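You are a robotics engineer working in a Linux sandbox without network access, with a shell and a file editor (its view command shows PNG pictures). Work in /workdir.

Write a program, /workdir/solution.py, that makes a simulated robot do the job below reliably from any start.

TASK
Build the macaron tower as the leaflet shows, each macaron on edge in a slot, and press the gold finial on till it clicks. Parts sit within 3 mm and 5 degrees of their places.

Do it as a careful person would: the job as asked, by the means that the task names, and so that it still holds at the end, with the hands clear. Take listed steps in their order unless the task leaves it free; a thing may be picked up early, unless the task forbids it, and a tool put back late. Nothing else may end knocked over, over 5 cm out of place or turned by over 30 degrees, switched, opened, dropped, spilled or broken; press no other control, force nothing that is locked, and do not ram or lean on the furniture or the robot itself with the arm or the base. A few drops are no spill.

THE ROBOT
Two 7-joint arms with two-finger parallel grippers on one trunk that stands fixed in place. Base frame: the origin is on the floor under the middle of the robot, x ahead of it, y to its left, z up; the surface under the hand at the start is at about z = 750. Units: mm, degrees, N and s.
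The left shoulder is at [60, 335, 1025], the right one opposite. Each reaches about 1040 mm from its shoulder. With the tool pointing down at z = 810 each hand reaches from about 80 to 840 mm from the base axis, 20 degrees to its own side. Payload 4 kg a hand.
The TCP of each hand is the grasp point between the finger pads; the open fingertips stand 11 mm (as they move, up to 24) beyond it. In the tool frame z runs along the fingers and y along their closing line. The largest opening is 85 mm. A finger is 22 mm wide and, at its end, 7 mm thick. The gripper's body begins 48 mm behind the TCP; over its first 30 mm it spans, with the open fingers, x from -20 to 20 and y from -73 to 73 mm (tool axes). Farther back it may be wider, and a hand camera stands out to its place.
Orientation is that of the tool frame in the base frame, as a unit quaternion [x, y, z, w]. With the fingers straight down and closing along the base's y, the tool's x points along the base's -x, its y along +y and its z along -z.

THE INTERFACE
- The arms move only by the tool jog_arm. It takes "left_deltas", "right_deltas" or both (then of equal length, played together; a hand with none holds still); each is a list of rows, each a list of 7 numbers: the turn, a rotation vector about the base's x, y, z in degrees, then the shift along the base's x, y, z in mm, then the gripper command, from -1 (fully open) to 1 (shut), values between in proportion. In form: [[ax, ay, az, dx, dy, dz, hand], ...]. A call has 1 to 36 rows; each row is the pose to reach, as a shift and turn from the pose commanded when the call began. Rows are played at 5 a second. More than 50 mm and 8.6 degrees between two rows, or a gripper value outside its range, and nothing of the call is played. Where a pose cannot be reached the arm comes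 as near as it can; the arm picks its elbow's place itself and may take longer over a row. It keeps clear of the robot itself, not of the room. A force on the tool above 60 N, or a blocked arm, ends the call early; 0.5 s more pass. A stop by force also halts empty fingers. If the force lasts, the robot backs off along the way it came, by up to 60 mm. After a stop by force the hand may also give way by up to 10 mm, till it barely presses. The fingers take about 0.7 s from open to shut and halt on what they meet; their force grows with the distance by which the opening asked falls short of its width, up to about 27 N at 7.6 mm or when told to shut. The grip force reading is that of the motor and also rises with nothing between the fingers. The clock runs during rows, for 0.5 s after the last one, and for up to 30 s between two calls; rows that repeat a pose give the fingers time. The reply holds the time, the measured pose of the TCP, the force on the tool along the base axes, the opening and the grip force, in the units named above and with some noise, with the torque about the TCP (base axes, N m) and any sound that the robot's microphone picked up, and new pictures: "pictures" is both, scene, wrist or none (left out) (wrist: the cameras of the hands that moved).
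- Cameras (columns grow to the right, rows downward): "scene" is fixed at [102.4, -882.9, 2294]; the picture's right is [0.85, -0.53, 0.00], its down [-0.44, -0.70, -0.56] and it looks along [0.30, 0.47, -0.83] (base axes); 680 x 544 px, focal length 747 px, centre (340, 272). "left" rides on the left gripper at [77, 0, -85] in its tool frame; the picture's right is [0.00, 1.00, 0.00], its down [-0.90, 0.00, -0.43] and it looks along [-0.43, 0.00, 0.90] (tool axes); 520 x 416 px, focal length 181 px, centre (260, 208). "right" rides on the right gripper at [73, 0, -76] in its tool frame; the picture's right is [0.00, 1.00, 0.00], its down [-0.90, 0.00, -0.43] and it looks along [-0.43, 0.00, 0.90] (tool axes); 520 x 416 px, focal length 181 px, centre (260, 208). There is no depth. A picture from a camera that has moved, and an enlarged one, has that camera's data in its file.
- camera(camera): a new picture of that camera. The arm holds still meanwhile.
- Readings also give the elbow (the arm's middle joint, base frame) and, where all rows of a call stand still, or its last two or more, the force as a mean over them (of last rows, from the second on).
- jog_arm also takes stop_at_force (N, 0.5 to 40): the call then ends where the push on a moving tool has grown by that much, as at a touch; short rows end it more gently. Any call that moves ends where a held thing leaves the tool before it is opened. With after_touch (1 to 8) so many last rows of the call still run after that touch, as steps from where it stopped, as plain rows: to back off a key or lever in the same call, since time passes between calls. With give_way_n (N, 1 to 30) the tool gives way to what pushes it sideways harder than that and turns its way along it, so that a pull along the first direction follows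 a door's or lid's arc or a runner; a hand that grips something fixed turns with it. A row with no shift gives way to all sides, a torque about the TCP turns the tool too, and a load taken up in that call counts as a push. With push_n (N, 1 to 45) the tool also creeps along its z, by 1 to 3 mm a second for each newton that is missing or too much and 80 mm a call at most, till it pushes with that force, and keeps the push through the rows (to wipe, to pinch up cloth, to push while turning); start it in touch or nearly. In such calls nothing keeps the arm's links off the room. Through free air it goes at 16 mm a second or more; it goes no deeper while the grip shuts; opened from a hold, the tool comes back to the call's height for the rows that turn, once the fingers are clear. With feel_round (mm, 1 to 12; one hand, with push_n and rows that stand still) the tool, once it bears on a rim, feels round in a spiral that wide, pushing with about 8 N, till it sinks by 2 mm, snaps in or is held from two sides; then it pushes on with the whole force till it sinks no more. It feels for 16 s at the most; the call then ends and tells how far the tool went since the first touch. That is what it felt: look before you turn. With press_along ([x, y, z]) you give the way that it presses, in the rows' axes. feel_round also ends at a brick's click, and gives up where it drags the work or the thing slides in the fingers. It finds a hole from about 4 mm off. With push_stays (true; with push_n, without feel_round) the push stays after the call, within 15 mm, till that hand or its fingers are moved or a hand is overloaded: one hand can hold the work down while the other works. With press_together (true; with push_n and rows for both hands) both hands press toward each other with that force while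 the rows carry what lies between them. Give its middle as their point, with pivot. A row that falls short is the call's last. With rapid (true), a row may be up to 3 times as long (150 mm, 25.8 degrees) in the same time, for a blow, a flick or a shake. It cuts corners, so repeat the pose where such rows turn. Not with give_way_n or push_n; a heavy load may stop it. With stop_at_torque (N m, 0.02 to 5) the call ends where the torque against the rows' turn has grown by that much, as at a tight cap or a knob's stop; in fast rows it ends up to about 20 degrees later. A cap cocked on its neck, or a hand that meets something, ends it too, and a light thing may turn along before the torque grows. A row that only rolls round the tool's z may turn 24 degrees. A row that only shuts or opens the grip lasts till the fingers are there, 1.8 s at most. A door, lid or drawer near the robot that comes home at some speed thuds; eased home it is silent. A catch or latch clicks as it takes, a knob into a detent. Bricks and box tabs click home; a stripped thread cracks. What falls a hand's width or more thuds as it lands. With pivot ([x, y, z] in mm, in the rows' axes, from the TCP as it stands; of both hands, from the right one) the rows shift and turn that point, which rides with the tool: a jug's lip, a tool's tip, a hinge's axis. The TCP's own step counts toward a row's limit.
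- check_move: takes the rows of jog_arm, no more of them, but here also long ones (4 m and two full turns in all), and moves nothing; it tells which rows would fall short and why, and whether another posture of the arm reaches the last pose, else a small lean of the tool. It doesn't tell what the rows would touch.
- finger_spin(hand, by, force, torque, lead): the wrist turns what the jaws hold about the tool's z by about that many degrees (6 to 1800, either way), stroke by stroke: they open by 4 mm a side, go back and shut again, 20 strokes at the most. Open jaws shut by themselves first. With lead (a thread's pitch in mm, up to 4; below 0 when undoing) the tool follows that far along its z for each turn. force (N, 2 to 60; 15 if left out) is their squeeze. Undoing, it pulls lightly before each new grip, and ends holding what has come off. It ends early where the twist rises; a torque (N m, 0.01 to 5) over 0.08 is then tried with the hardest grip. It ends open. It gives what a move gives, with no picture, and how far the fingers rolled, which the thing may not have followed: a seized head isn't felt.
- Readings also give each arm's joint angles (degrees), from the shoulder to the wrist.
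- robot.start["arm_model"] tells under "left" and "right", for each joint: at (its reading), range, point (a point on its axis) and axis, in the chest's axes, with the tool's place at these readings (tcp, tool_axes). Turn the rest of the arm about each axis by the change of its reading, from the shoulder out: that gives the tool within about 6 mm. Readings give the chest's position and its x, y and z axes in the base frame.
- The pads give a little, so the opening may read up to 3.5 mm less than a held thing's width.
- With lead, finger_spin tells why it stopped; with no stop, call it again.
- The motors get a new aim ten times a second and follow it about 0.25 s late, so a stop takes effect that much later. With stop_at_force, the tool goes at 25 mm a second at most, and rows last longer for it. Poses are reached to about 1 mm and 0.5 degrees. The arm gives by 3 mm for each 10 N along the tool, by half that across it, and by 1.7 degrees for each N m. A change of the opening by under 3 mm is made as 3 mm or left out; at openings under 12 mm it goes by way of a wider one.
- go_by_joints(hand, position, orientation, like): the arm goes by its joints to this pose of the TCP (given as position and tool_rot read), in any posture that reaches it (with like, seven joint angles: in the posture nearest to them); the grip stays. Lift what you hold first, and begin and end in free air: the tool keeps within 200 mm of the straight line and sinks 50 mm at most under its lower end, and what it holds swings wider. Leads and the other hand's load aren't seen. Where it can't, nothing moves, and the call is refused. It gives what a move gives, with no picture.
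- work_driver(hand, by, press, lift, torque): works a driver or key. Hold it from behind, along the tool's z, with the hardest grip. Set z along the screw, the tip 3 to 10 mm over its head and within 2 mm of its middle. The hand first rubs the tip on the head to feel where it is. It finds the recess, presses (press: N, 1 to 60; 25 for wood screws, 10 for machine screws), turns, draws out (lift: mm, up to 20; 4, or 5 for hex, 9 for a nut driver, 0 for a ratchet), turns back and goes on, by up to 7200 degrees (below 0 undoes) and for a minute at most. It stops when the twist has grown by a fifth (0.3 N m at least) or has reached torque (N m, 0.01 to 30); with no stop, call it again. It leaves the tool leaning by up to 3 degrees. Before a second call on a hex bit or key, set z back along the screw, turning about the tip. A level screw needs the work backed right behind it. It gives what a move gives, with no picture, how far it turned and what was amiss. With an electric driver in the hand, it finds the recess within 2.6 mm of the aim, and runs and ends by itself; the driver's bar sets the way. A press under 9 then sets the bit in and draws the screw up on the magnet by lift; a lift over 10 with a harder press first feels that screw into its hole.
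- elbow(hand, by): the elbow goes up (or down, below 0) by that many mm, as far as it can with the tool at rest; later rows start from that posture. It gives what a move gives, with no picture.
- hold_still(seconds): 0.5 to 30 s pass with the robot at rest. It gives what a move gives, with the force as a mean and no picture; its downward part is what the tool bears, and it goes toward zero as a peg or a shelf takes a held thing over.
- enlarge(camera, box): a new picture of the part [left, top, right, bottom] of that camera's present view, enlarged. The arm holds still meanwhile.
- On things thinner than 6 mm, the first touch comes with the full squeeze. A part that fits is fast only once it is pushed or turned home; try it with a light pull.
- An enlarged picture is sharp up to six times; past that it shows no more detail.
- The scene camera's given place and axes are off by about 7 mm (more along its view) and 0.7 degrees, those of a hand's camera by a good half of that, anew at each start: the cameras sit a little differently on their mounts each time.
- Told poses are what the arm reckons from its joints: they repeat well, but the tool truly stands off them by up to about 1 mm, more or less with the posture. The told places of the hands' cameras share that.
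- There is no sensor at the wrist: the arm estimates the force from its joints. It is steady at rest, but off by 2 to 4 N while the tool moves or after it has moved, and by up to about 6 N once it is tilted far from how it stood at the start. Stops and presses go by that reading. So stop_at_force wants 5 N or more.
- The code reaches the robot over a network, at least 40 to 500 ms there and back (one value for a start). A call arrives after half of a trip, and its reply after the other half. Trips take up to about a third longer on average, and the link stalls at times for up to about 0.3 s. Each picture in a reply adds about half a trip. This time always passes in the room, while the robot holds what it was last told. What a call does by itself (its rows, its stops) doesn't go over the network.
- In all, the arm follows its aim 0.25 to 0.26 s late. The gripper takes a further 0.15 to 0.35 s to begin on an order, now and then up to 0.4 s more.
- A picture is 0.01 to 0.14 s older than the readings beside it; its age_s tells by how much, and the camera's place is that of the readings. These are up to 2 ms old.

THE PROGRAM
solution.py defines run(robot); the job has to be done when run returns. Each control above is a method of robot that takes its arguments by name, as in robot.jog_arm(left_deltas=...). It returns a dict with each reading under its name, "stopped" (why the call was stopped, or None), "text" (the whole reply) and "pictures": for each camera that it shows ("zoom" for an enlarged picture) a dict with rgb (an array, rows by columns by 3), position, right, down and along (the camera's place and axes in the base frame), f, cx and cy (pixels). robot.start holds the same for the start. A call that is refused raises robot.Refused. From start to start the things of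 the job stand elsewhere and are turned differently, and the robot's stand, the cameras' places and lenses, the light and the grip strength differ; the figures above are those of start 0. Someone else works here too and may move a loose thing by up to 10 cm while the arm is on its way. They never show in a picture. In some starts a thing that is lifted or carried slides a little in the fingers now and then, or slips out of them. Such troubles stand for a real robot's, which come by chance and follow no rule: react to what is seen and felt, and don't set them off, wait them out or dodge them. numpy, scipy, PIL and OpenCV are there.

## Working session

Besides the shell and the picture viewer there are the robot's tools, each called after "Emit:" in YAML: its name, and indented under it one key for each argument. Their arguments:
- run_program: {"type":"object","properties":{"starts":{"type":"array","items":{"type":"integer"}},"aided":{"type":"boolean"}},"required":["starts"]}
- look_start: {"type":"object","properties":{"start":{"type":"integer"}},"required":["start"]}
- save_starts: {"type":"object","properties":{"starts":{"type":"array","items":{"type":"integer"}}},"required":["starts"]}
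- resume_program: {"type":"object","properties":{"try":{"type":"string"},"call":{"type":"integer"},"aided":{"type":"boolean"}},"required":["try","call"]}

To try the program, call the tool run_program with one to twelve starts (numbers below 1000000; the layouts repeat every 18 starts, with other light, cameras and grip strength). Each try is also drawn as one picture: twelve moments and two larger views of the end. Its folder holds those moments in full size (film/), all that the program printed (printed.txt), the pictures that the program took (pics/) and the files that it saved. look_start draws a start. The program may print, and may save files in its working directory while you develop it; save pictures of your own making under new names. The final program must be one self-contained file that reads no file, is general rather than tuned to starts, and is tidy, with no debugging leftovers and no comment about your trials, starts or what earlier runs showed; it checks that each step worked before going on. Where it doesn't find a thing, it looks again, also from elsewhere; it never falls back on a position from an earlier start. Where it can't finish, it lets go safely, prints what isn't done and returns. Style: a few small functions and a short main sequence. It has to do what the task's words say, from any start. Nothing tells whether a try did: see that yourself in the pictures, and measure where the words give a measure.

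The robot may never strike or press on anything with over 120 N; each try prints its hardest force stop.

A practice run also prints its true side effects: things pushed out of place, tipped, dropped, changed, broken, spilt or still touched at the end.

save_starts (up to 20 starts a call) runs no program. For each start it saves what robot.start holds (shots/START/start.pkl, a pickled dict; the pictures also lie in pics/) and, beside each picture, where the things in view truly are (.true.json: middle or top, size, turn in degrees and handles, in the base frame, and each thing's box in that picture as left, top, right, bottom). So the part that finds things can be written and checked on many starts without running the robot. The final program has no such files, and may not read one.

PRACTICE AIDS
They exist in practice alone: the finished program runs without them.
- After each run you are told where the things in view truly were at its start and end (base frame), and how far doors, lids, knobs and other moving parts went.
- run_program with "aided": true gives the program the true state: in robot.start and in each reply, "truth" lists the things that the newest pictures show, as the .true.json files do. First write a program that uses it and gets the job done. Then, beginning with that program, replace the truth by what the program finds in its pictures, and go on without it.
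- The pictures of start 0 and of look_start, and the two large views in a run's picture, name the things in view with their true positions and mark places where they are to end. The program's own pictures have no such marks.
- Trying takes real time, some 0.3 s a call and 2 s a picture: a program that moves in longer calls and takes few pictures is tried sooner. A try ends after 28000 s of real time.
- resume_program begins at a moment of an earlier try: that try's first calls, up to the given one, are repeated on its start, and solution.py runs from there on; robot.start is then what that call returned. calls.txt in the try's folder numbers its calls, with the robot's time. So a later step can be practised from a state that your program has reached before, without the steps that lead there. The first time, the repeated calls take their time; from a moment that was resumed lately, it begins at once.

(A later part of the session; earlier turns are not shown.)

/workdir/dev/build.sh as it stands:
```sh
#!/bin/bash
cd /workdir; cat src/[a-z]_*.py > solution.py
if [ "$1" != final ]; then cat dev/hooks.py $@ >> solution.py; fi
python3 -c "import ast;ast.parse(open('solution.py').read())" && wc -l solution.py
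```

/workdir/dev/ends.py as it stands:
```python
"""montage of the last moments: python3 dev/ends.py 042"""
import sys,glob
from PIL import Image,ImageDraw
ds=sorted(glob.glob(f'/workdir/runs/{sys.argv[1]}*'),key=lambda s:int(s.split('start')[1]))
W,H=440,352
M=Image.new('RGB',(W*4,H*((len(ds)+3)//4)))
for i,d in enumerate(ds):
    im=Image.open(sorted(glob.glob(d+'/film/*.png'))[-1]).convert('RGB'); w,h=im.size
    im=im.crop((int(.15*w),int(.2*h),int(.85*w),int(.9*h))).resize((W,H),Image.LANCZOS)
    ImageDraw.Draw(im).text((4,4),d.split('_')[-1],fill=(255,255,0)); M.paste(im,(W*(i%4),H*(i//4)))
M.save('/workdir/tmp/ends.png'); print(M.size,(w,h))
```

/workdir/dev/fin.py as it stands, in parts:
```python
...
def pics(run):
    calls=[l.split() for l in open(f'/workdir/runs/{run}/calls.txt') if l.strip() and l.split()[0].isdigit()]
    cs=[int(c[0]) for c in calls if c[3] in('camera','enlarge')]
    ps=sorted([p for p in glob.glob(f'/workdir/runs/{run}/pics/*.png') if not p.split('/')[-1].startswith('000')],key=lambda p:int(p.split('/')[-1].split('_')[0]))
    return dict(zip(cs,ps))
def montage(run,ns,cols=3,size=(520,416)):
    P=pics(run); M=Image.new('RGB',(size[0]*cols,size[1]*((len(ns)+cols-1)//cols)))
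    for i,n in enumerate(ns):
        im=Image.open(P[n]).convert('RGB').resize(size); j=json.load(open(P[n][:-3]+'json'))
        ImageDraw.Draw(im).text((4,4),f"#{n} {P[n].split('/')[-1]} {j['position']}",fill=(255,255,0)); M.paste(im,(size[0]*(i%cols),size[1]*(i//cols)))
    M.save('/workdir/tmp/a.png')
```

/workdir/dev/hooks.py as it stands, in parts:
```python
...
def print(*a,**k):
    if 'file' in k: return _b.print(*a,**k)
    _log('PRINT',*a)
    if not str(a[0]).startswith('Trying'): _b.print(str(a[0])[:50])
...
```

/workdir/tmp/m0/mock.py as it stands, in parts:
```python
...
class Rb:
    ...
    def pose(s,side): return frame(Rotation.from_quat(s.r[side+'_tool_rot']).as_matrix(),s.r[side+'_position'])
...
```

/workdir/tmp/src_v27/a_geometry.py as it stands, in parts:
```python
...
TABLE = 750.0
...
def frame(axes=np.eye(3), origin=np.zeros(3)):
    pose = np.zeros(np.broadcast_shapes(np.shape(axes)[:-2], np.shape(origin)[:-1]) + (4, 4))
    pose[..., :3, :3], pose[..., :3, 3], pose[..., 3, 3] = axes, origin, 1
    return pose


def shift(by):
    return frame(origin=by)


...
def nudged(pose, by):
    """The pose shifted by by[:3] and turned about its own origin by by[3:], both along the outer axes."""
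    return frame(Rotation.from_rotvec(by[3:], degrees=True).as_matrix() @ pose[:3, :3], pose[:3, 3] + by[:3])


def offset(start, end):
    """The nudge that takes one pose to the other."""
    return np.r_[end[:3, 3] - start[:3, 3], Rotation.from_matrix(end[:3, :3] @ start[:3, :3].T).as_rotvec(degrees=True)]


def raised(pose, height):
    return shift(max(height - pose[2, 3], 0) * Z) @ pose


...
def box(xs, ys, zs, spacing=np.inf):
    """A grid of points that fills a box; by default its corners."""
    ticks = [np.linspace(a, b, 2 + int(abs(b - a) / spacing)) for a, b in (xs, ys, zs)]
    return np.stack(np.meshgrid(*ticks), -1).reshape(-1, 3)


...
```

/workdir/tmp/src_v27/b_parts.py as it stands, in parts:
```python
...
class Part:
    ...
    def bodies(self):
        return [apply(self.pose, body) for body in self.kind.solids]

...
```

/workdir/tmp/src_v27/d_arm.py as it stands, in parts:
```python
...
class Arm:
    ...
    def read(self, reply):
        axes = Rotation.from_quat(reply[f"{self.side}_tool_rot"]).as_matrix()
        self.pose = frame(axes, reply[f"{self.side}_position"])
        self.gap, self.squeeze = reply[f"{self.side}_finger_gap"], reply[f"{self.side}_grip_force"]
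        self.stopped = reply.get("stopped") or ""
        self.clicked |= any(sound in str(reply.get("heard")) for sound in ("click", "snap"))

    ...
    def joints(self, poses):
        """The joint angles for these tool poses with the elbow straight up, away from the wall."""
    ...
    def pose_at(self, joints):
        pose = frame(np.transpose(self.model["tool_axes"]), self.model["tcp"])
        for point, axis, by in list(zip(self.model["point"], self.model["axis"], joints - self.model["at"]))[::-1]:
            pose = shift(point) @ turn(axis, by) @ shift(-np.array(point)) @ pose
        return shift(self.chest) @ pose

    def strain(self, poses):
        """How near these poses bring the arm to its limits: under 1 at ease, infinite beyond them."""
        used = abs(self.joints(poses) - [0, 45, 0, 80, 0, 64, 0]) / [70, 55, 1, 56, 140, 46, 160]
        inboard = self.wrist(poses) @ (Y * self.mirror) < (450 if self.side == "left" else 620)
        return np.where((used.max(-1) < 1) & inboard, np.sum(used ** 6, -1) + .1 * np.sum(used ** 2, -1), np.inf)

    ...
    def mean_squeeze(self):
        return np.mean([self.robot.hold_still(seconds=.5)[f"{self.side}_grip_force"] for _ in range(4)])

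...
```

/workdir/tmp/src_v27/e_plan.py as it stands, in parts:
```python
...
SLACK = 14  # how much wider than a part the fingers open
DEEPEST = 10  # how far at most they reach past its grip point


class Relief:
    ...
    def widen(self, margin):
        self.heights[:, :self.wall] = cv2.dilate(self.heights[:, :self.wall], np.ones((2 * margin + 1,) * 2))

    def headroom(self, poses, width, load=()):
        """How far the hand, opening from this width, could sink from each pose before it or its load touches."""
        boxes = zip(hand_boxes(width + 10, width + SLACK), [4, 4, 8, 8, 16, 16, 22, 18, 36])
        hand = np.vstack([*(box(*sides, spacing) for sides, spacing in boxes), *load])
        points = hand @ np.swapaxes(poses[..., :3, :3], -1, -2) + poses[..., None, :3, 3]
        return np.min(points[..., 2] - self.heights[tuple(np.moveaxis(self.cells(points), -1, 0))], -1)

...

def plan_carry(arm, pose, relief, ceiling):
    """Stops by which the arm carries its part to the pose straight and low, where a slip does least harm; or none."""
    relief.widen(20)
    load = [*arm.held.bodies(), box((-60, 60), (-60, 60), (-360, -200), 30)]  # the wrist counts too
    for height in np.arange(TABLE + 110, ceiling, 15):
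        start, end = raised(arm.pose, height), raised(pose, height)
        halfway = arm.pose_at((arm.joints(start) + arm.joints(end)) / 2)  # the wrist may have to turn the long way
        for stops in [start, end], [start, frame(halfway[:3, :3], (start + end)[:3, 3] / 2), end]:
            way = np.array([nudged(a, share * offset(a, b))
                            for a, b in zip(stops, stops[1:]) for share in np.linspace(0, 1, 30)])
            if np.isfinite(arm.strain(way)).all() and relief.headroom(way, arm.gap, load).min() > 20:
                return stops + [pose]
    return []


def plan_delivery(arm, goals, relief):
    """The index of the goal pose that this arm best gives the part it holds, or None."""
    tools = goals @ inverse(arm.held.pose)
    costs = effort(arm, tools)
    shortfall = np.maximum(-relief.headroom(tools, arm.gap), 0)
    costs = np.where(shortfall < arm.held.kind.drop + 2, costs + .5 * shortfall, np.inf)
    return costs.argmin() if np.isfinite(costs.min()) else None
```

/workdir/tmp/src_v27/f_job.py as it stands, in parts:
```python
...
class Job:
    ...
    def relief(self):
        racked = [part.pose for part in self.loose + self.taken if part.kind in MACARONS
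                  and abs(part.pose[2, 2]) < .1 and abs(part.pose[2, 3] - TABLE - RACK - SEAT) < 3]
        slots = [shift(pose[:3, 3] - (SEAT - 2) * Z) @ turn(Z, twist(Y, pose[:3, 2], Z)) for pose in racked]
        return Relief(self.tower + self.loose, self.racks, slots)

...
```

```bash
cd /workdir && python3 dev/ends.py 050; cat dev/fin.py; ls runs/050_start362 | head; grep -n -i -E "left the tool|slip|thud|heard" runs/050_start362/calls.txt | head; wc -l runs/050_start362/calls.txt; sed -n 1,5p runs/050_start362/calls.txt | cut -c1-250
```

```text
(1760, 1056) (640, 400)
"""helpers for runs of the final build: pictures by call number"""
exec(open('/workdir/dev/t1.py').read())
import json
from PIL import Image,ImageDraw
def pics(run):
    calls=[l.split() for l in open(f'/workdir/runs/{run}/calls.txt') if l.strip() and l.split()[0].isdigit()]
    cs=[int(c[0]) for c in calls if c[3] in('camera','enlarge')]
    ps=sorted([p for p in glob.glob(f'/workdir/runs/{run}/pics/*.png') if not p.split('/')[-1].startswith('000')],key=lambda p:int(p.split('/')[-1].split('_')[0]))
    return dict(zip(cs,ps))
def montage(run,ns,cols=3,size=(520,416)):
    P=pics(run); M=Image.new('RGB',(size[0]*cols,size[1]*((len(ns)+cols-1)//cols)))
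    for i,n in enumerate(ns):
        im=Image.open(P[n]).convert('RGB').resize(size); j=json.load(open(P[n][:-3]+'json'))
        ImageDraw.Draw(im).text((4,4),f"#{n} {P[n].split('/')[-1]} {j['position']}",fill=(255,255,0)); M.paste(im,(size[0]*(i%cols),size[1]*(i//cols)))
    M.save('/workdir/tmp/a.png')
calls.txt
film
film.png
pics
printed.txt
solution.py
1085 runs/050_start362/calls.txt
1 7.7 s go_by_joints
2 13.1 s go_by_joints
3 13.3 s camera
4 13.7 s enlarge
5 18.0 s go_by_joints
```

View /workdir/runs/050_start362/film.png

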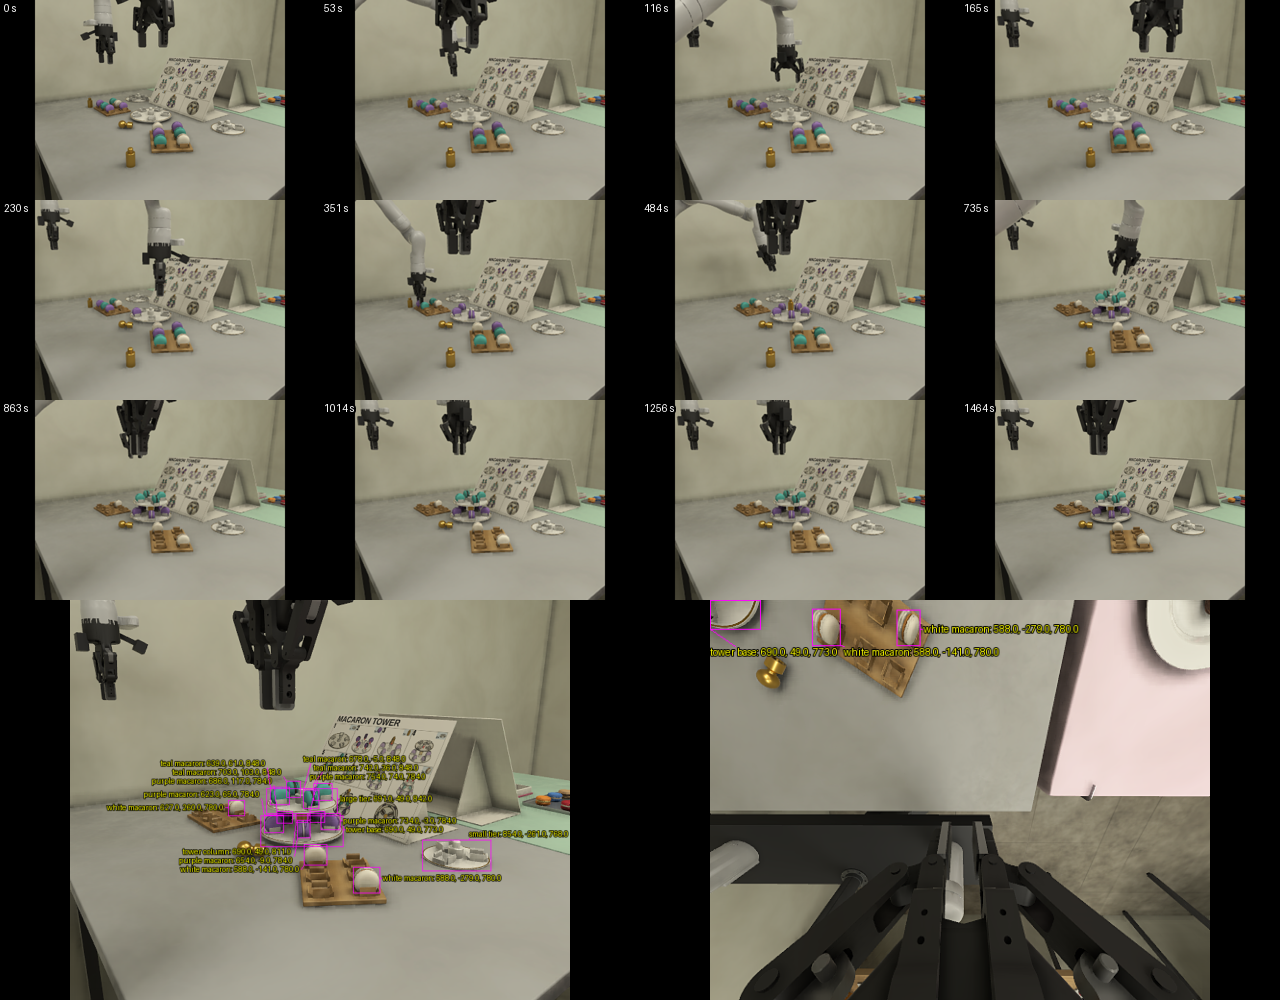

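```bash
cd /workdir && awk '$2>725 && $2<960' runs/050_start362/calls.txt | awk '{printf "%s:%s:%s ", $1,$2,$4}' | sed 's/go_by_joints/GO/g; s/jog_arm/j/g; s/camera/CAM/g; s/enlarge/z/g; s/hold_still/h/g' | fold -w 200
```

```text
553:726.8:j 554:728.3:j 555:730.0:j 556:732.4:j 557:732.6:CAM 558:732.9:z 559:733.3:CAM 560:733.7:z 561:735.2:j 562:739.0:GO 563:741.1:j 564:742.7:j 565:743.0:CAM 566:743.3:z 567:744.8:j 568:746.6:j 5
69:749.4:j 570:751.6:j 571:753.4:j 572:753.6:CAM 573:754.0:z 574:755.5:j 575:757.4:j 576:758.6:h 577:759.9:h 578:761.1:h 579:762.4:h 580:762.6:CAM 581:763.0:z 582:764.7:j 583:767.9:GO 584:771.8:GO 585
:772.1:CAM 586:772.4:z 587:772.8:CAM 588:773.2:z 589:773.6:z 590:774.0:z 591:774.3:z 592:774.7:z 593:777.0:GO 594:777.3:CAM 595:777.7:z 596:778.5:z 597:778.9:z 598:779.4:z 599:779.9:z 600:780.3:z 601:
780.8:z 602:781.2:z 603:781.7:z 604:782.1:z 605:782.6:z 606:783.1:z 607:783.9:z 608:787.0:GO 609:787.2:CAM 610:787.7:z 611:788.4:z 612:788.9:z 613:789.4:z 614:789.9:z 615:790.3:z 616:790.8:z 617:791.2
:z 618:791.7:z 619:792.2:z 620:792.6:z 621:798.2:GO 622:802.0:GO 623:802.3:CAM 624:802.7:z 625:803.5:z 626:804.0:z 627:804.5:z 628:804.9:z 629:805.4:z 630:805.8:z 631:806.3:z 632:806.7:z 633:807.3:z 6
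34:807.7:z 635:808.2:z 636:811.3:GO 637:811.6:CAM 638:812.1:z 639:812.5:z 640:813.0:z 641:819.5:GO 642:824.5:j 643:824.7:CAM 644:825.1:z 645:827.6:j 646:831.6:GO 647:833.6:j 648:835.2:j 649:835.5:CAM 
650:835.8:z 651:837.3:j 652:839.2:j 653:841.9:j 654:843.5:j 655:845.2:j 656:847.0:j 657:849.0:j 658:850.3:h 659:851.6:h 660:852.8:h 661:854.1:h 662:856.1:j 663:858.5:GO 664:862.4:GO 665:862.7:CAM 666:
863.0:z 667:863.4:CAM 668:863.8:z 669:864.3:z 670:864.6:z 671:865.0:z 672:865.3:z 673:867.6:GO 674:867.9:CAM 675:868.3:z 676:869.2:z 677:869.6:z 678:870.1:z 679:870.6:z 680:871.1:z 681:871.6:z 682:872
.1:z 683:872.6:z 684:873.1:z 685:873.5:z 686:874.1:z 687:874.9:z 688:875.8:z 689:878.9:GO 690:879.1:CAM 691:879.5:z 692:880.2:z 693:880.7:z 694:881.2:z 695:881.6:z 696:882.1:z 697:882.6:z 698:883.2:z 
699:883.6:z 700:884.1:z 701:884.6:z 702:890.1:GO 703:893.9:GO 704:894.1:CAM 705:894.6:z 706:895.4:z 707:895.9:z 708:896.4:z 709:896.8:z 710:897.3:z 711:897.8:z 712:898.3:z 713:898.8:z 714:899.2:z 715:
899.7:z 716:900.1:z 717:903.3:GO 718:903.5:CAM 719:904.0:z 720:904.5:z 721:910.1:GO 722:913.9:GO 723:914.1:CAM 724:914.6:z 725:915.9:z 726:919.4:GO 727:919.7:CAM 728:927.3:GO 729:927.6:CAM 730:930.5:G
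O 731:930.8:CAM 732:938.0:GO 733:938.3:CAM 734:938.9:z 735:946.4:GO 736:950.1:GO 737:950.4:CAM 738:950.9:z 739:954.5:GO 740:954.8:CAM 
```

```bash
cd /workdir && python3 -c "
exec(open('dev/fin.py').read())
montage('050_start362',[565,573,580,637,643,644,649,650,665,667,674,690],cols=4,size=(416,333))
"
```

```text
(no output)
```

View /workdir/tmp/a.png

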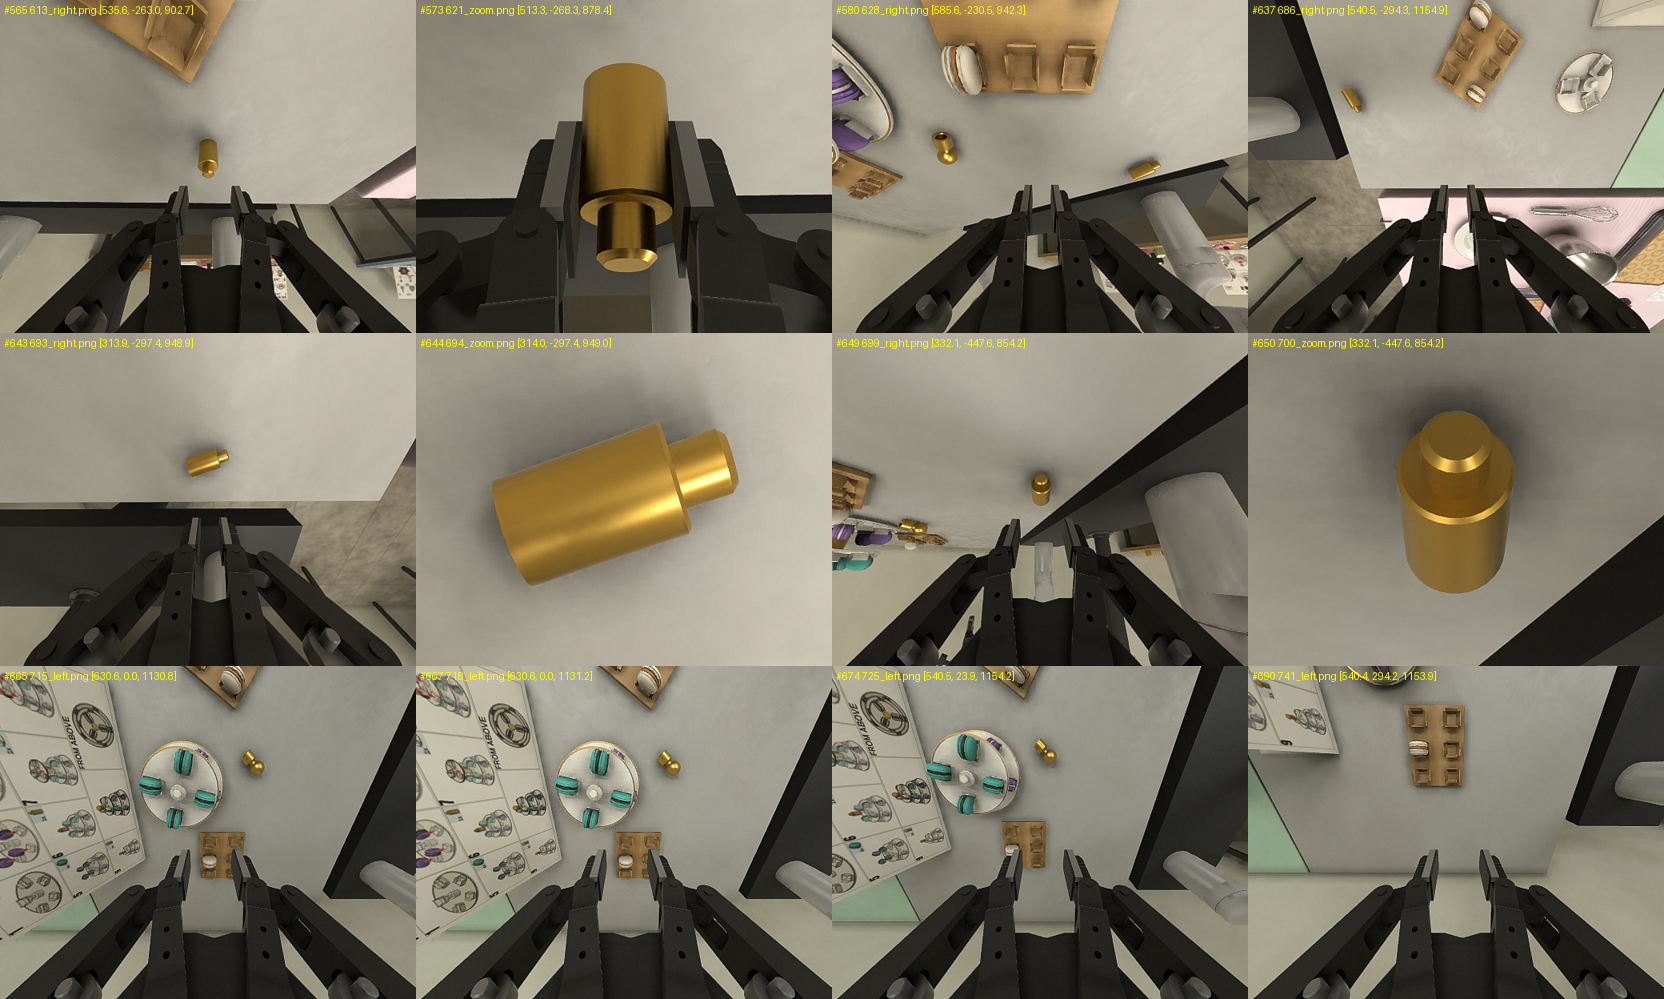

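```bash
cd /workdir && python3 -c "
exec(open('dev/fin.py').read())
P=pics('050_start362')
ns=[n for n in P if n>700 and 'zoom' not in P[n]][:12]
print(ns)
montage('050_start362',ns,cols=4,size=(416,333))
"; ls runs/050_start362/film
```

```text
[704, 718, 723, 727, 729, 731, 733, 737, 740, 742, 744, 746]
00_0s.png
01_53s.png
02_116s.png
03_165s.png
04_230s.png
05_351s.png
06_484s.png
07_735s.png
08_863s.png
09_1014s.png
10_1256s.png
11_1464s.png
```

View /workdir/tmp/a.png

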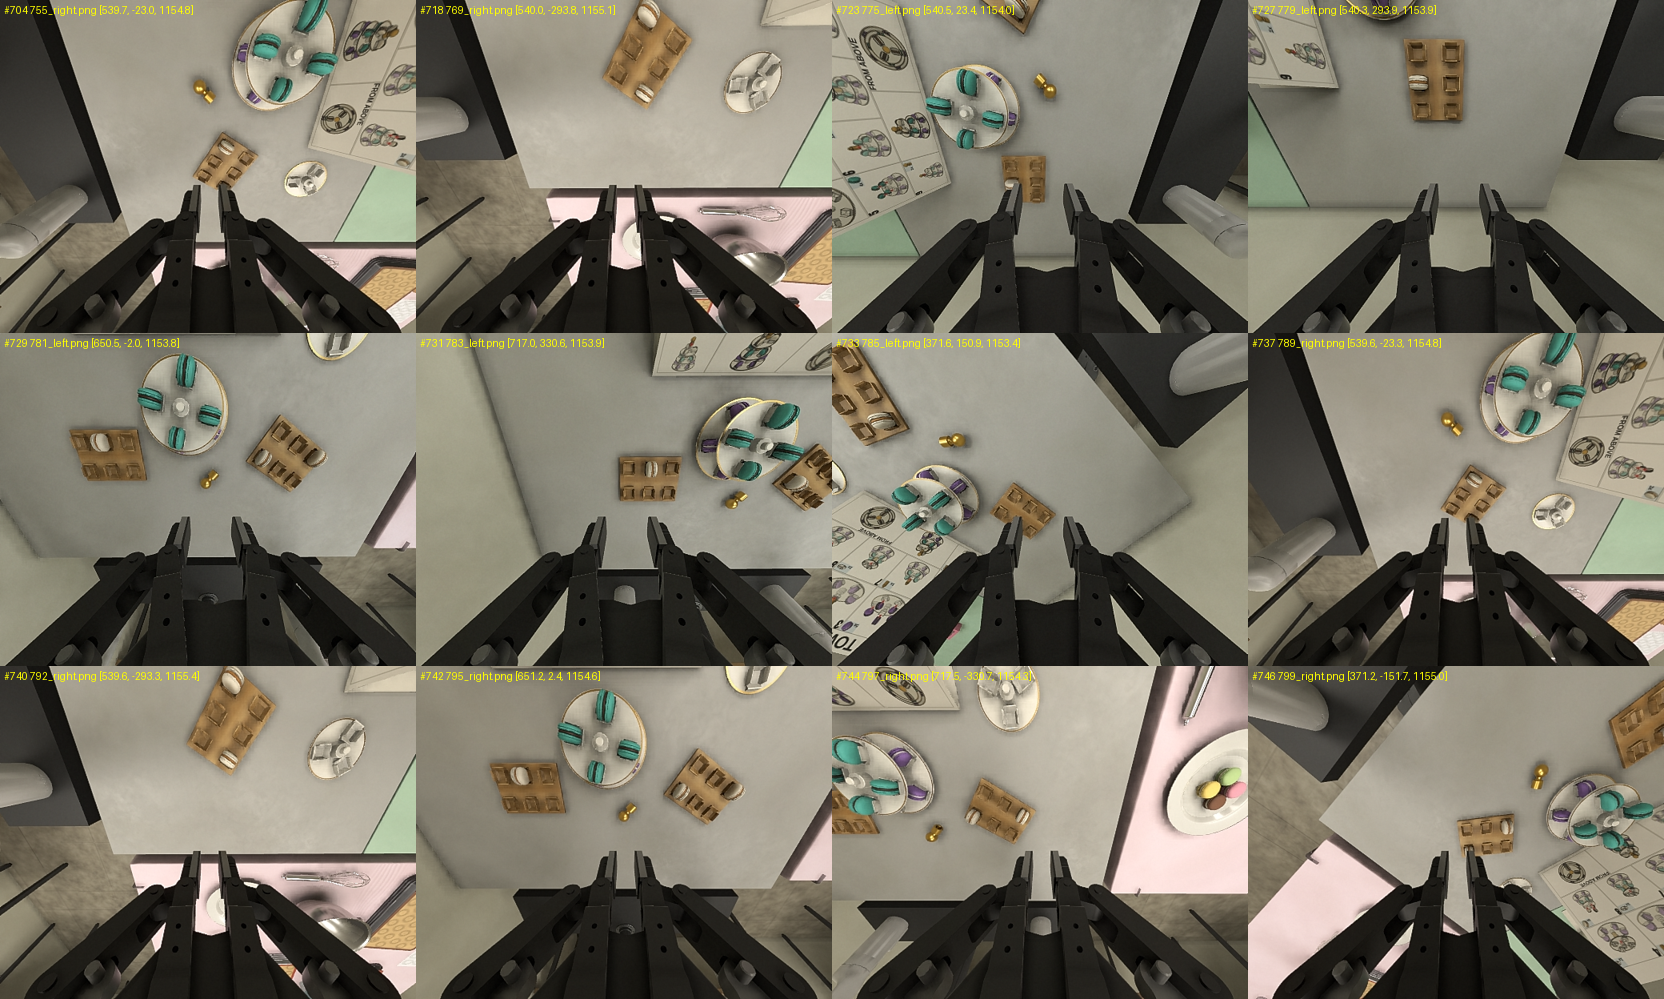

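View /workdir/tmp/ends.png

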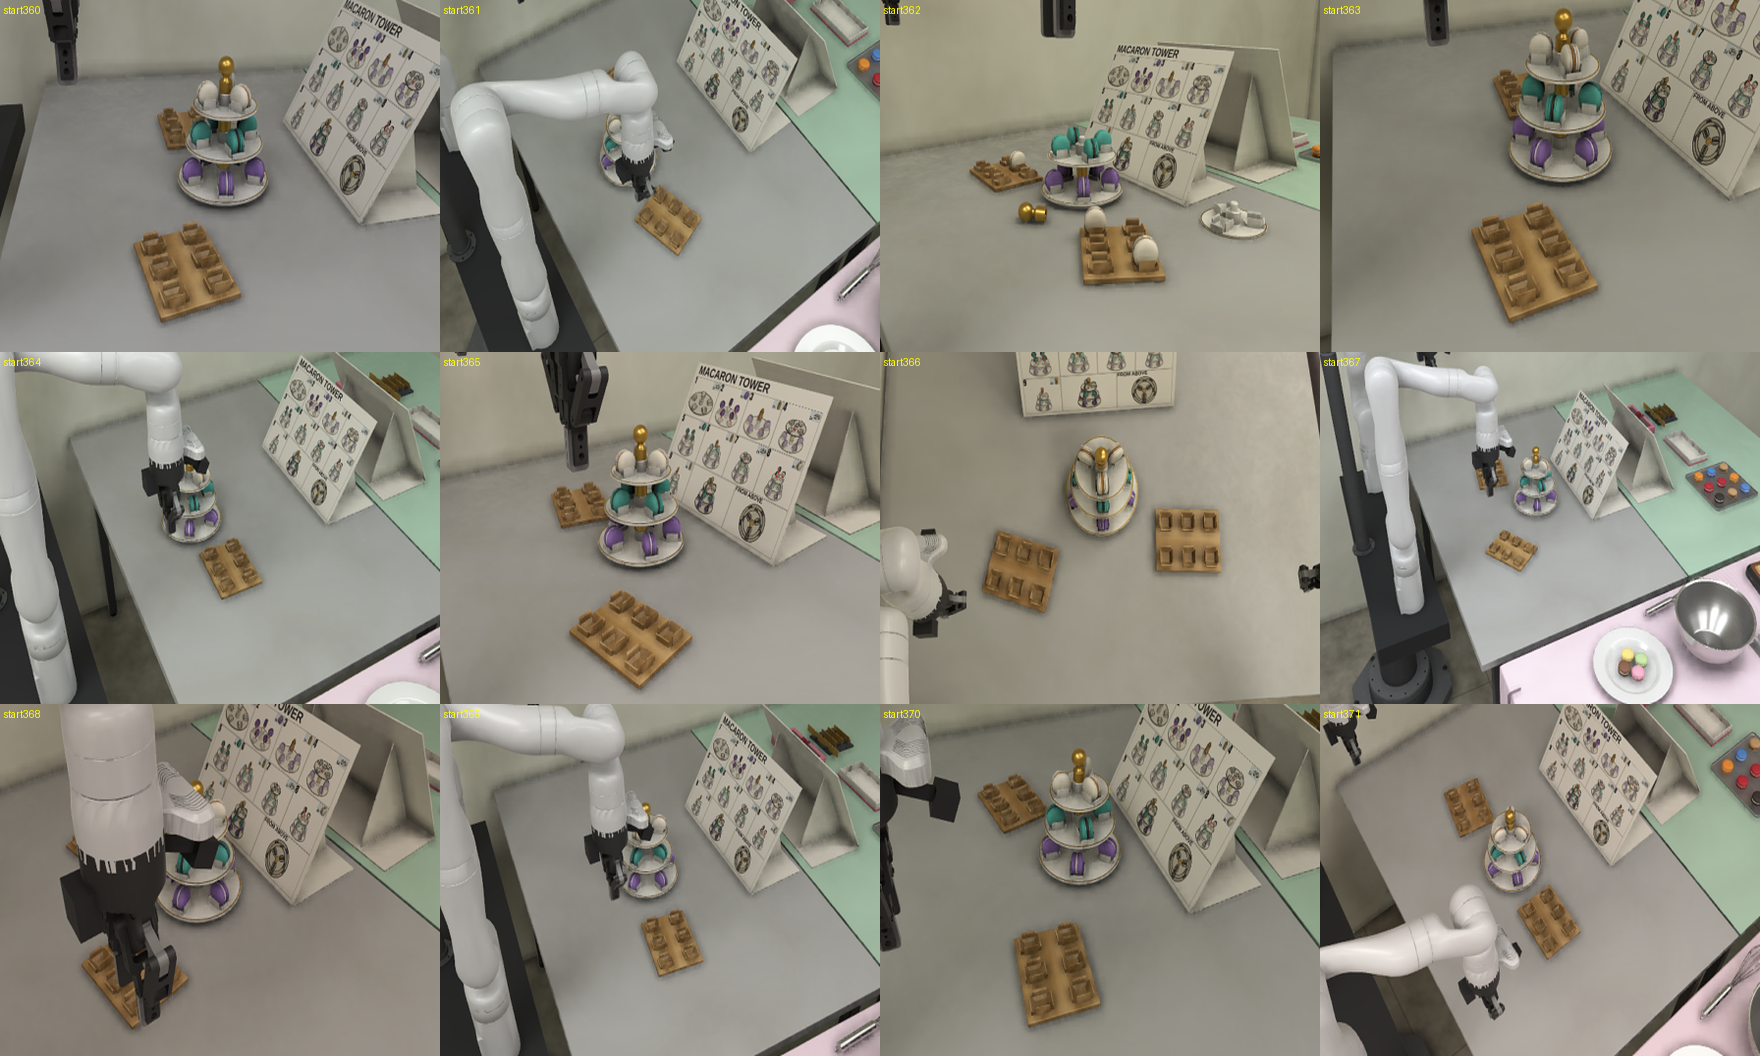

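```bash
cd /workdir && cat dev/hooks.py | head -120; ls dev; cat dev/mockall.sh
```

```text
# ======== practice hooks ========
import sys as _sys, time as _time, pickle as _pickle, traceback as _tb, os as _os
np.set_printoptions(suppress=True,precision=1,linewidth=220)
_S={'n':0,'t':0,'truth':[],'robot':None,'fits':[],'pic':None}
def _log(*a):
    with open('log.txt','a') as f: print(f"{_S['t']:.0f}s #{_S['n']}",*a,file=f)
def _true(kind,p):
    T=[t for t in _S['truth'] if kind.name in t['name']]
    return min(T,key=lambda t:np.linalg.norm(np.array(t['centre'])-p)) if T else None
def _mid(kind,pose):
    z={'base':9.4,'large tier':14.4,'small tier':14.4,'column':26.5,'finial':29}.get(kind.name,0); return apply(pose,z*Z)
def _cmp(kind,pose):
    p=_mid(kind,pose); t=_true(kind,p); ax=pose[:3,2]
    s=f"{kind.name} {p} tilt {np.degrees(np.arccos(min(1,ax[2]))):.1f} az {np.degrees(np.arctan2(ax[1],ax[0])):.0f}"+(f" yaw {np.degrees(np.arctan2(pose[1,0],pose[0,0])):.1f}" if kind.slots else '')
    if t:
        s+=f" | err {p-t['centre']} tyaw {t['yaw']} ttilt {t['tilt']}"
        if kind.slots: m=360/len(kind.slots); s+=f" dyaw {(np.degrees(np.arctan2(pose[1,0],pose[0,0]))-t['yaw']+90+m/2)%m-m/2:.1f}"
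    return s
class _Robot:
    def __init__(s,r): s._r=r; s.start=r.start; s.Refused=r.Refused
    def __getattr__(s,name):
        def call(**k):
            _S['n']+=1
            try: r=getattr(s._r,name)(**k)
            except s.Refused as e: _log('REFUSED',name,e,{a:np.round(b) for a,b in k.items() if a in('position','like')}); raise
            _S['t']=r.get('t',_S['t'])
            if name in('camera','enlarge'):
                if name=='camera': _S['truth']=list(r.get('truth',[]))
                else: _S['truth']=_S['truth']+list(r.get('truth',[]))
            else:
                side=k.get('hand') or ('left' if 'left_deltas' in k else 'right')
                if name=='hold_still': return r
                extra={a:v for a,v in r.items() if not a.startswith(('left','right','chest')) and a not in('t','text','truth','pictures','stopped')}
                _log('   ',name[:3],side[0],np.array(r[side+'_position']),'F',r[side+'_wrist_force'],'gap',r[side+'_finger_gap'],r[side+'_grip_force'],'q',np.round(r[side+'_joint angles']).astype(int),'elb',int(r[side+'_elbow'][1]),k.get('stop_at_force',''),r['stopped'] or '',extra or '',[l for l in r['text'].split('\n') if any(w in l for w in('click','thud','sound','crack'))] or '')
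            return r
        return call
_view=Arm.view
def _view2(self,picture,masked=True):
    v=_view(self,picture,masked); v.src=dict(picture={k:x for k,x in picture.items() if k!='rgb'},eye=self.eye,grey=self.grey,tool=self.pose,gap=self.gap,side=self.side,n=_S['n'],held=self.held and (self.held.kind.name,self.held.pose),masked=masked); return v
Arm.view=_view2
_look=Arm.look
def _look2(self):
    v=_look(self); _S['fits'].append(dict(who='wide',caller=_sys._getframe(1).f_code.co_name,truth=list(_S['truth']),**v.src)); return v
Arm.look=_look2
_fit=fit
def fit(view,kind,pose,spreads,axes=np.eye(4)):
    out=_fit(view,kind,pose,spreads,axes); who=_sys._getframe(1).f_code.co_name
    if who not in('best_fit','<listcomp>'):
        d=offset(inverse(axes)@pose@shift(kind.grip*Z),inverse(axes)@out[0]@shift(kind.grip*Z))
        _log('FIT',who,f'{out[1]:.2f}',len(match(view,kind,out[0],2)[0]),'d',d,_cmp(kind,out[0]))
        _S['fits'].append(dict(who=who,kind=kind.name,guess=pose,pose=out[0],share=out[1],spreads=spreads,axes=axes,true=_true(kind,_mid(kind,out[0])),**view.src))
    return out
_best_fit=best_fit
def best_fit(view,guesses,spreads):
    part,share=_best_fit(view,guesses,spreads); _log('SEAT' if _sys._getframe(1).f_code.co_name=='check_seat' else 'SEE',f'{share:.2f}',len(match(view,part.kind,part.pose,2)[0]),_cmp(part.kind,part.pose))
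    _S['fits'].append(dict(who='see',kind=part.kind.name,guess=guesses[0].pose,pose=part.pose,share=share,spreads=spreads,axes=np.eye(4),true=_true(part.kind,_mid(part.kind,part.pose)),**view.src)); return part,share
def _wrap(name,show):
    f=globals()[name]
    def g(*a,**k):
        t=_time.process_time(); r=f(*a,**k); _log(name.upper(),show(r,*a),f'cpu {_time.process_time()-t:.1f}'); return r
    globals()[name]=g
def _tool(T): return f"lean {np.degrees(np.arccos(min(1,-T[2,2]))):.0f} camz {T[2,0]:.2f} head {np.degrees(np.arctan2(T[1,0],T[0,0])):.0f}"
_wrap('choose',lambda p,job,kind,seats:f"{kind.name} {p.arm.side} cost {p.cost:.2f} seat {p.seat} at {p.part.grip_point()} {_tool(p.part.pose@p.grasp)} width {p.width} depth {finger_tip(p.width)-(inverse(p.grasp)@np.r_[0,0,kind.grip,1])[2]:.1f}")
_wrap('plan_delivery',lambda i,arm,goals,relief:None if i is None else _tool(goals[i]@inverse(arm.held.pose)))
_wrap('plan_carry',lambda r,arm,pose,relief,c:f"{arm.held.kind.name[:6]} from {arm.pose[2,3]:.0f} "+(f"low {r[0][2,3]:.0f} {r[1][2,3]:.0f} stops {len(r)} turn {np.linalg.norm(offset(r[0],r[1])[3:]):.0f}" if r else 'HIGH')+f' safe {c:.0f}')
_wrap('calibrate',lambda b,job,arm:f"{offset(np.eye(4),arm.eye)} {_cmp(BASE,b.pose)}")
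_wrap('survey',lambda r,job:f"missing {[k.name for k in set(LEAFLET) if job.missing(k)]}")
_wrap('lower',lambda r,arm,tool,*a:f"short {r:.1f} off {offset(tool,arm.pose)}")
_solve=solve
def solve(errors,guess,spreads,tol):
    r=_solve(errors,guess,spreads,tol)
    if len(guess)==9 and tol==1: e=abs(errors(r)); _log('CALFIT',np.mean(e<1.5).round(2),np.mean(e<.5).round(2),len(e))
    return r
_init=Trouble.__init__
def _tinit(self,*a): _log('TROUBLE',*a); _init(self,*a)
Trouble.__init__=_tinit
_run=run
def run(robot):
    r=_Robot(robot)
    try: _run(r)
    except Exception: _log(_tb.format_exc()); _b.print('CRASH',_tb.format_exc()[-120:])
    finally: _pickle.dump(_S['fits'],open('fits.pkl','wb'))
import builtins as _b
def print(*a,**k):
    if 'file' in k: return _b.print(*a,**k)
    _log('PRINT',*a)
    if not str(a[0]).startswith('Trying'): _b.print(str(a[0])[:50])
_ms=Arm.mean_squeeze
def _ms2(self):
    r=_ms(self); _log('MEAN',round(r,2),_sys._getframe(1).f_code.co_name); return r
Arm.mean_squeeze=_ms2
acc.py
ba0.py
build.sh
col0.py
cover.py
dbg.py
dr.sh
drop.py
ed.py
ends.py
exp_go.py
exp_go2.py
fin.py
full.py
geo1.py
geo2.py
gold.py
gr.py
grips.py
gshow.py
h.py
hooks.py
inhand.py
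lg
lib0.py
lib1.py
low.py
mock.py
mockall.sh
plan_all.py
plan_test.py
q.py
rp.py
sheet.py
slides.py
sq.py
sum.py
survey_only.py
t1.py
t2.py
t3.py
tumb.py
wall.py
x1.py
yaw.py
#!/bin/bash
cd /workdir
for k in 0 1; do (mkdir -p tmp/m$k; sed "s#/workdir/tmp/mock#/workdir/tmp/m$k#g" dev/mock.py > tmp/m$k/mock.py; python3 tmp/m$k/mock.py $(seq $k 2 17) | grep -v "is built") & done; wait
```

```bash
cd /workdir && cat dev/drop.py; python3 dev/drop.py 2>&1 | tail -60 | cut -c1-200
```

```text
# ======== induced drops (practice only) ========
_D={'rng':None,'n':0,'skew':set()}
_swing=Arm.swing
def _swing2(self,pose,splits=2):
    if _D['rng'] is None: _D['rng']=np.random.default_rng(int(abs(self.robot.start['left_position'][0]*10)))
    if self.held and splits==2 and self.held.kind not in MACARONS and _D['n']<3 and _D['rng'].random()<.45:
        _D['n']+=1
        f=_D['rng'].choice([0,.3,.5,.7,.85,1.]); q=self.joints(self.pose)*(1-f)+self.joints(pose)*f
        if f: _swing(self,self.pose_at(q),1)
        _log('DROP',self.held.kind.name,f,self.pose[:3,3]); held,o=self.held,self.opening; self.held=None
        self.fingers(self.gap+5); self.fingers(o); self.held=held
        self.stay(1)
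    _swing(self,pose,splits)
Arm.swing=_swing2
_lower3=lower
def lower(arm,tool,*a):
    if arm.held and arm.held.kind is SMALL and a and SMALL not in _D['skew']:
        _D['skew'].add(SMALL); c=(tool@arm.held.pose)[:3,3]; tool=shift(c)@turn(Z,5)@shift(-c)@tool; _log('DROP skew')
    return _lower3(arm,tool,*a)
Traceback (most recent call last):
  File "/workdir/dev/drop.py", line 4, in <module>
    _swing=Arm.swing
           ^^^
NameError: name 'Arm' is not defined
```

```bash
cd /workdir && cat > tmp/slips.py <<'E'
import glob,re,numpy as np
num=lambda s:np.array([float(x) for x in s.split()])
rows=[]
for f in sorted(glob.glob('runs/0[2-4]*/log.txt')):
    L=open(f).read().split('\n')
    if any('DROP' in l for l in L): continue
    for i,l in enumerate(L):
        m=re.search(r'TROUBLE the (.*) slipped',l)
        if not m: continue
        name=m.group(1)
        ch=[j for j in range(i) if 'CHOOSE' in L[j]]
        if not ch: continue
        src=num(re.search(r' at \[(.*?)\]',L[ch[-1]]).group(1))
        mv=[j for j in range(ch[-1],i) if re.search(r'(jog|go_) [lr] \[',L[j])]
        at=num(re.search(r'[lr] \[(.*?)\]',L[mv[-1]]).group(1)); prev=num(re.search(r'[lr] \[(.*?)\]',L[mv[-2]]).group(1))
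        nx=[j for j in range(i,len(L)) if 'CHOOSE' in L[j]]
        dst=None
        if nx and name in L[nx[0]]: dst=num(re.search(r' at \[(.*?)\]',L[nx[0]]).group(1))
        print(f[5:-8],name[:8],'src',src.round(),'prev',prev.round(),'at',at.round(),'h',round(at[2]-src[2]),'d',round(np.linalg.norm((at-src)[:2])),'->',None if dst is None else (dst.round(),round(np.linalg.norm((dst-at)[:2]))))
E
python3 tmp/slips.py | sed 's/array//; s/  */ /g' | tail -70
```

```text
026_start13 purple m src [489. 121. 780.] prev [488. 122. 847.] at [488. 122. 936.] h 156 d 1 -> (([448., -7., 770.]), 135)
026_start13 purple m src [446. -5. 770.] prev [453. -2. 775.] at [450. -1. 816.] h 46 d 6 -> (([563., 115., 780.]), 161)
026_start13 purple m src [447. -6. 770.] prev [447. -14. 774.] at [444. -13. 816.] h 46 d 8 -> None
026_start13 purple m src [447. -6. 770.] prev [447. -14. 774.] at [444. -13. 816.] h 46 d 8 -> None
026_start14 purple m src [446. -7. 770.] prev [447. -8. 783.] at [447. -7. 827.] h 57 d 1 -> None
026_start14 purple m src [446. -7. 770.] prev [447. -8. 783.] at [447. -7. 827.] h 57 d 1 -> None
026_start2 purple m src [445. 75. 770.] prev [448. 78. 781.] at [448. 78. 791.] h 21 d 5 -> (([463., -95., 770.]), 174)
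026_start8 purple m src [ 644. -122. 770.] prev [708. -35. 813.] at [708. -35. 819.] h 49 d 108 -> (([499., 106., 770.]), 252)
030_start14 teal mac src [ 589. -290. 763.] prev [ 592. -301. 773.] at [ 592. -301. 805.] h 42 d 12 -> (([ 593., -288., 763.]), 13)
031_start17 column src [612. 333. 776.] prev [610. 331. 790.] at [610. 331. 835.] h 59 d 3 -> (([607., 336., 776.]), 6)
031_start6 finial src [ 632. -383. 766.] prev [ 639. -387. 828.] at [ 578. -376. 1036.] h 271 d 54 -> (([ 558., -397., 766.]), 29)
031_start6 finial src [ 558. -397. 766.] prev [ 446. -15. 1047.] at [447. -15. 940.] h 175 d 397 -> (([421., 53., 766.]), 73)
035_start57 large ti src [830. 314. 787.] prev [825. 314. 802.] at [824. 314. 847.] h 60 d 6 -> (([829., 314., 787.]), 5)
035_start57 finial src [ 580. -481. 766.] prev [ 580. -480. 824.] at [ 580. -479. 918.] h 152 d 2 -> (([ 586., -480., 766.]), 6)
035_start62 purple m src [516. -3. 780.] prev [518. -0. 935.] at [649. 8. 934.] h 154 d 133 -> (([537., 308., 780.]), 320)
035_start64 finial src [ 455. -243. 766.] prev [ 438. -227. 1047.] at [ 450. -201. 1031.] h 265 d 42 -> None
035_start65 finial src [ 565. -296. 766.] prev [ 570. -295. 778.] at [ 570. -295. 823.] h 57 d 5 -> (([ 567., -294., 766.]), 3)
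037_start72 large ti src [770. 252. 787.] prev [766. 252. 801.] at [766. 252. 847.] h 60 d 3 -> (([768., 252., 786.]), 2)
037_start74 teal mac src [706. 103. 853.] prev [702. 89. 874.] at [701. 88. 919.] h 66 d 16 -> None
037_start75 column src [448. -5. 776.] prev [450. -8. 790.] at [450. -8. 835.] h 59 d 4 -> (([450., -9., 776.]), 1)
038_start76 finial src [400. -5. 766.] prev [395. -11. 920.] at [404. 3. 920.] h 154 d 9 -> (([436., 58., 766.]), 64)
038_start78 large ti src [777. 385. 786.] prev [774. 385. 800.] at [774. 385. 845.] h 59 d 3 -> (([776., 385., 785.]), 1)
038_start81 finial src [ 763. -199. 766.] prev [ 760. -194. 824.] at [ 739. -203. 914.] h 149 d 24 -> (([ 683., -195., 766.]), 57)
039_start93 large ti src [877. 292. 786.] prev [869. 290. 802.] at [870. 289. 846.] h 59 d 8 -> (([878., 291., 786.]), 9)
039_start93 finial src [448. -5. 766.] prev [440. -11. 820.] at [440. -11. 935.] h 169 d 11 -> (([469., 4., 766.]), 33)
039_start93 finial src [469. 4. 766.] prev [469. 4. 824.] at [468. 4. 905.] h 139 d 0 -> (([433., -37., 766.]), 53)
039_start96 finial src [ 630. -385. 766.] prev [ 634. -386. 861.] at [491. -86. 860.] h 94 d 330 -> (([349., 108., 766.]), 240)
039_start96 finial src [349. 108. 766.] prev [353. 107. 905.] at [403. 50. 904.] h 139 d 79 -> (([434., 81., 766.]), 43)
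039_start97 column src [ 697. -551. 776.] prev [ 696. -551. 860.] at [ 616. -268. 890.] h 114 d 294 -> (([529., 335., 776.]), 610)
039_start97 finial src [ 656. -397. 766.] prev [450. -4. 838.] at [450. -4. 816.] h 50 d 444 -> (([466., 61., 766.]), 68)
040_start62 large ti src [588. 474. 786.] prev [410. 126. 952.] at [410. 126. 862.] h 76 d 391 -> (([589., 474., 786.]), 391)
041_start65 large ti src [858. 292. 786.] prev [516. 38. 924.] at [689. 34. 907.] h 121 d 309 -> None
041_start65 purple m src [628. 37. 784.] prev [627. 38. 804.] at [627. 37. 849.] h 65 d 0 -> None
041_start65 small ti src [ 868. -318. 787.] prev [529. -54. 990.] at [604. -15. 981.] h 194 d 402 -> (([567., -39., 790.]), 45)
041_start65 finial src [448. -5. 792.] prev [453. -0. 804.] at [452. -0. 849.] h 57 d 6 -> (([448., -5., 792.]), 7)
041_start99 small ti src [ 769. -320. 787.] prev [ 766. -320. 846.] at [ 756. -321. 981.] h 194 d 13 -> (([ 764., -321., 787.]), 8)
044_start6023 column src [816. 422. 776.] prev [809. 416. 788.] at [809. 416. 833.] h 57 d 9 -> (([817., 415., 776.]), 8)
```

```bash
cd /workdir && python3 - <<'E'
import glob
f=[p for p in glob.glob('src/*.py') if 'def plan_carry' in open(p).read()][0]
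s=open(f).read()
a=s.index('def plan_carry'); b=s.index('def plan_delivery')
new='''def passable(arm, stops, relief):
    """Whether the arm can carry its part straight from stop to stop, well above everything."""
    load = [*arm.held.bodies(), box((-60, 60), (-60, 60), (-360, -200), 30)]  # the wrist counts too
    legs = zip(stops, stops[1:])
    way = np.array([nudged(a, share * offset(a, b)) for a, b in legs for share in np.linspace(0, 1, 30)])
    return np.isfinite(arm.strain(way)).all() and relief.headroom(way, arm.gap, load).min() > 20


def plan_carry(arm, pose, relief, ceiling):
    """Stops by which the arm carries its part toward the pose straight and low, where a slip does least harm.
    Near the table's edge it moves inward before it rises."""
    relief.widen(20)
    inward = np.maximum(np.minimum(INLAND, pose[:3, 3]) - arm.pose[:3, 3], 0)
    retreats = shift(np.outer([1, .7, .4], inward)) @ arm.pose
    first = next((stop for stop in retreats if passable(arm, [arm.pose, stop], relief)), arm.pose)
    for height in np.arange(TABLE + 110, ceiling, 15):
        start, end = raised(first, height), raised(pose, height)
        halfway = arm.pose_at((arm.joints(start) + arm.joints(end)) / 2)  # the wrist may have to turn the long way
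        for stops in [start, end], [start, frame(halfway[:3, :3], (start + end)[:3, 3] / 2), end]:
            if passable(arm, stops, relief):
                return [first, *stops, pose]
    return [first]


'''
s=s[:a]+new+s[b:]
s=s.replace('''DEEPEST = 10  # how far at most they reach past its grip point
''','''DEEPEST = 10  # how far at most they reach past its grip point
INLAND = 450, -430, TABLE  # what falls nearer to the robot than this, or farther right, may roll off the table
''')
open(f,'w').write(s); print(f)
h=open('dev/hooks.py').read()
h=h.replace('''(f"low {r[0][2,3]:.0f} {r[1][2,3]:.0f} stops {len(r)} turn {np.linalg.norm(offset(r[0],r[1])[3:]):.0f}" if r else 'HIGH')''','''f"{arm.pose[:2,3]} in {(r[0]-arm.pose)[:2,3]} "+(f"low {r[1][2,3]:.0f} {r[2][2,3]:.0f} stops {len(r)-1} turn {np.linalg.norm(offset(r[1],r[2])[3:]):.0f}" if len(r)>1 else 'HIGH')''')
open('dev/hooks.py','w').write(h)
E
grep -n "plan_carry" dev/*.py | cut -c1-140; dev/build.sh && time dev/mockall.sh; ls tmp/m0 | head -20
```

```text
src/e_plan.py
dev/hooks.py:67:_wrap('plan_carry',lambda r,arm,pose,relief,c:f"{arm.held.kind.name[:6]} from {arm.pose[2,3]:.0f} "+f"{arm.pose[:2,3]} in {(
1297 solution.py
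1 calls 672 picks 18 troubles 0 
3 calls 686 picks 19 troubles 0 
5 calls 668 picks 18 troubles 0 
7 calls 690 picks 19 troubles 0 
9 calls 666 picks 18 troubles 0 
11 calls 676 picks 18 troubles 0 
13 calls 694 picks 19 troubles 0 
15 calls 670 picks 18 troubles 0 
17 calls 689 picks 19 troubles 0 
0 calls 691 picks 19 troubles 0 
2 calls 688 picks 19 troubles 0 
4 calls 692 picks 19 troubles 0 
6 calls 672 picks 18 troubles 0 
8 calls 692 picks 19 troubles 0 
10 calls 675 picks 18 troubles 0 
12 calls 670 picks 18 troubles 0 
14 calls 687 picks 19 troubles 0 
16 calls 667 picks 18 troubles 0 
fits.pkl
log.txt
mock.py
real	1m40.189s
user	3m14.201s
sys	0m3.593s
```

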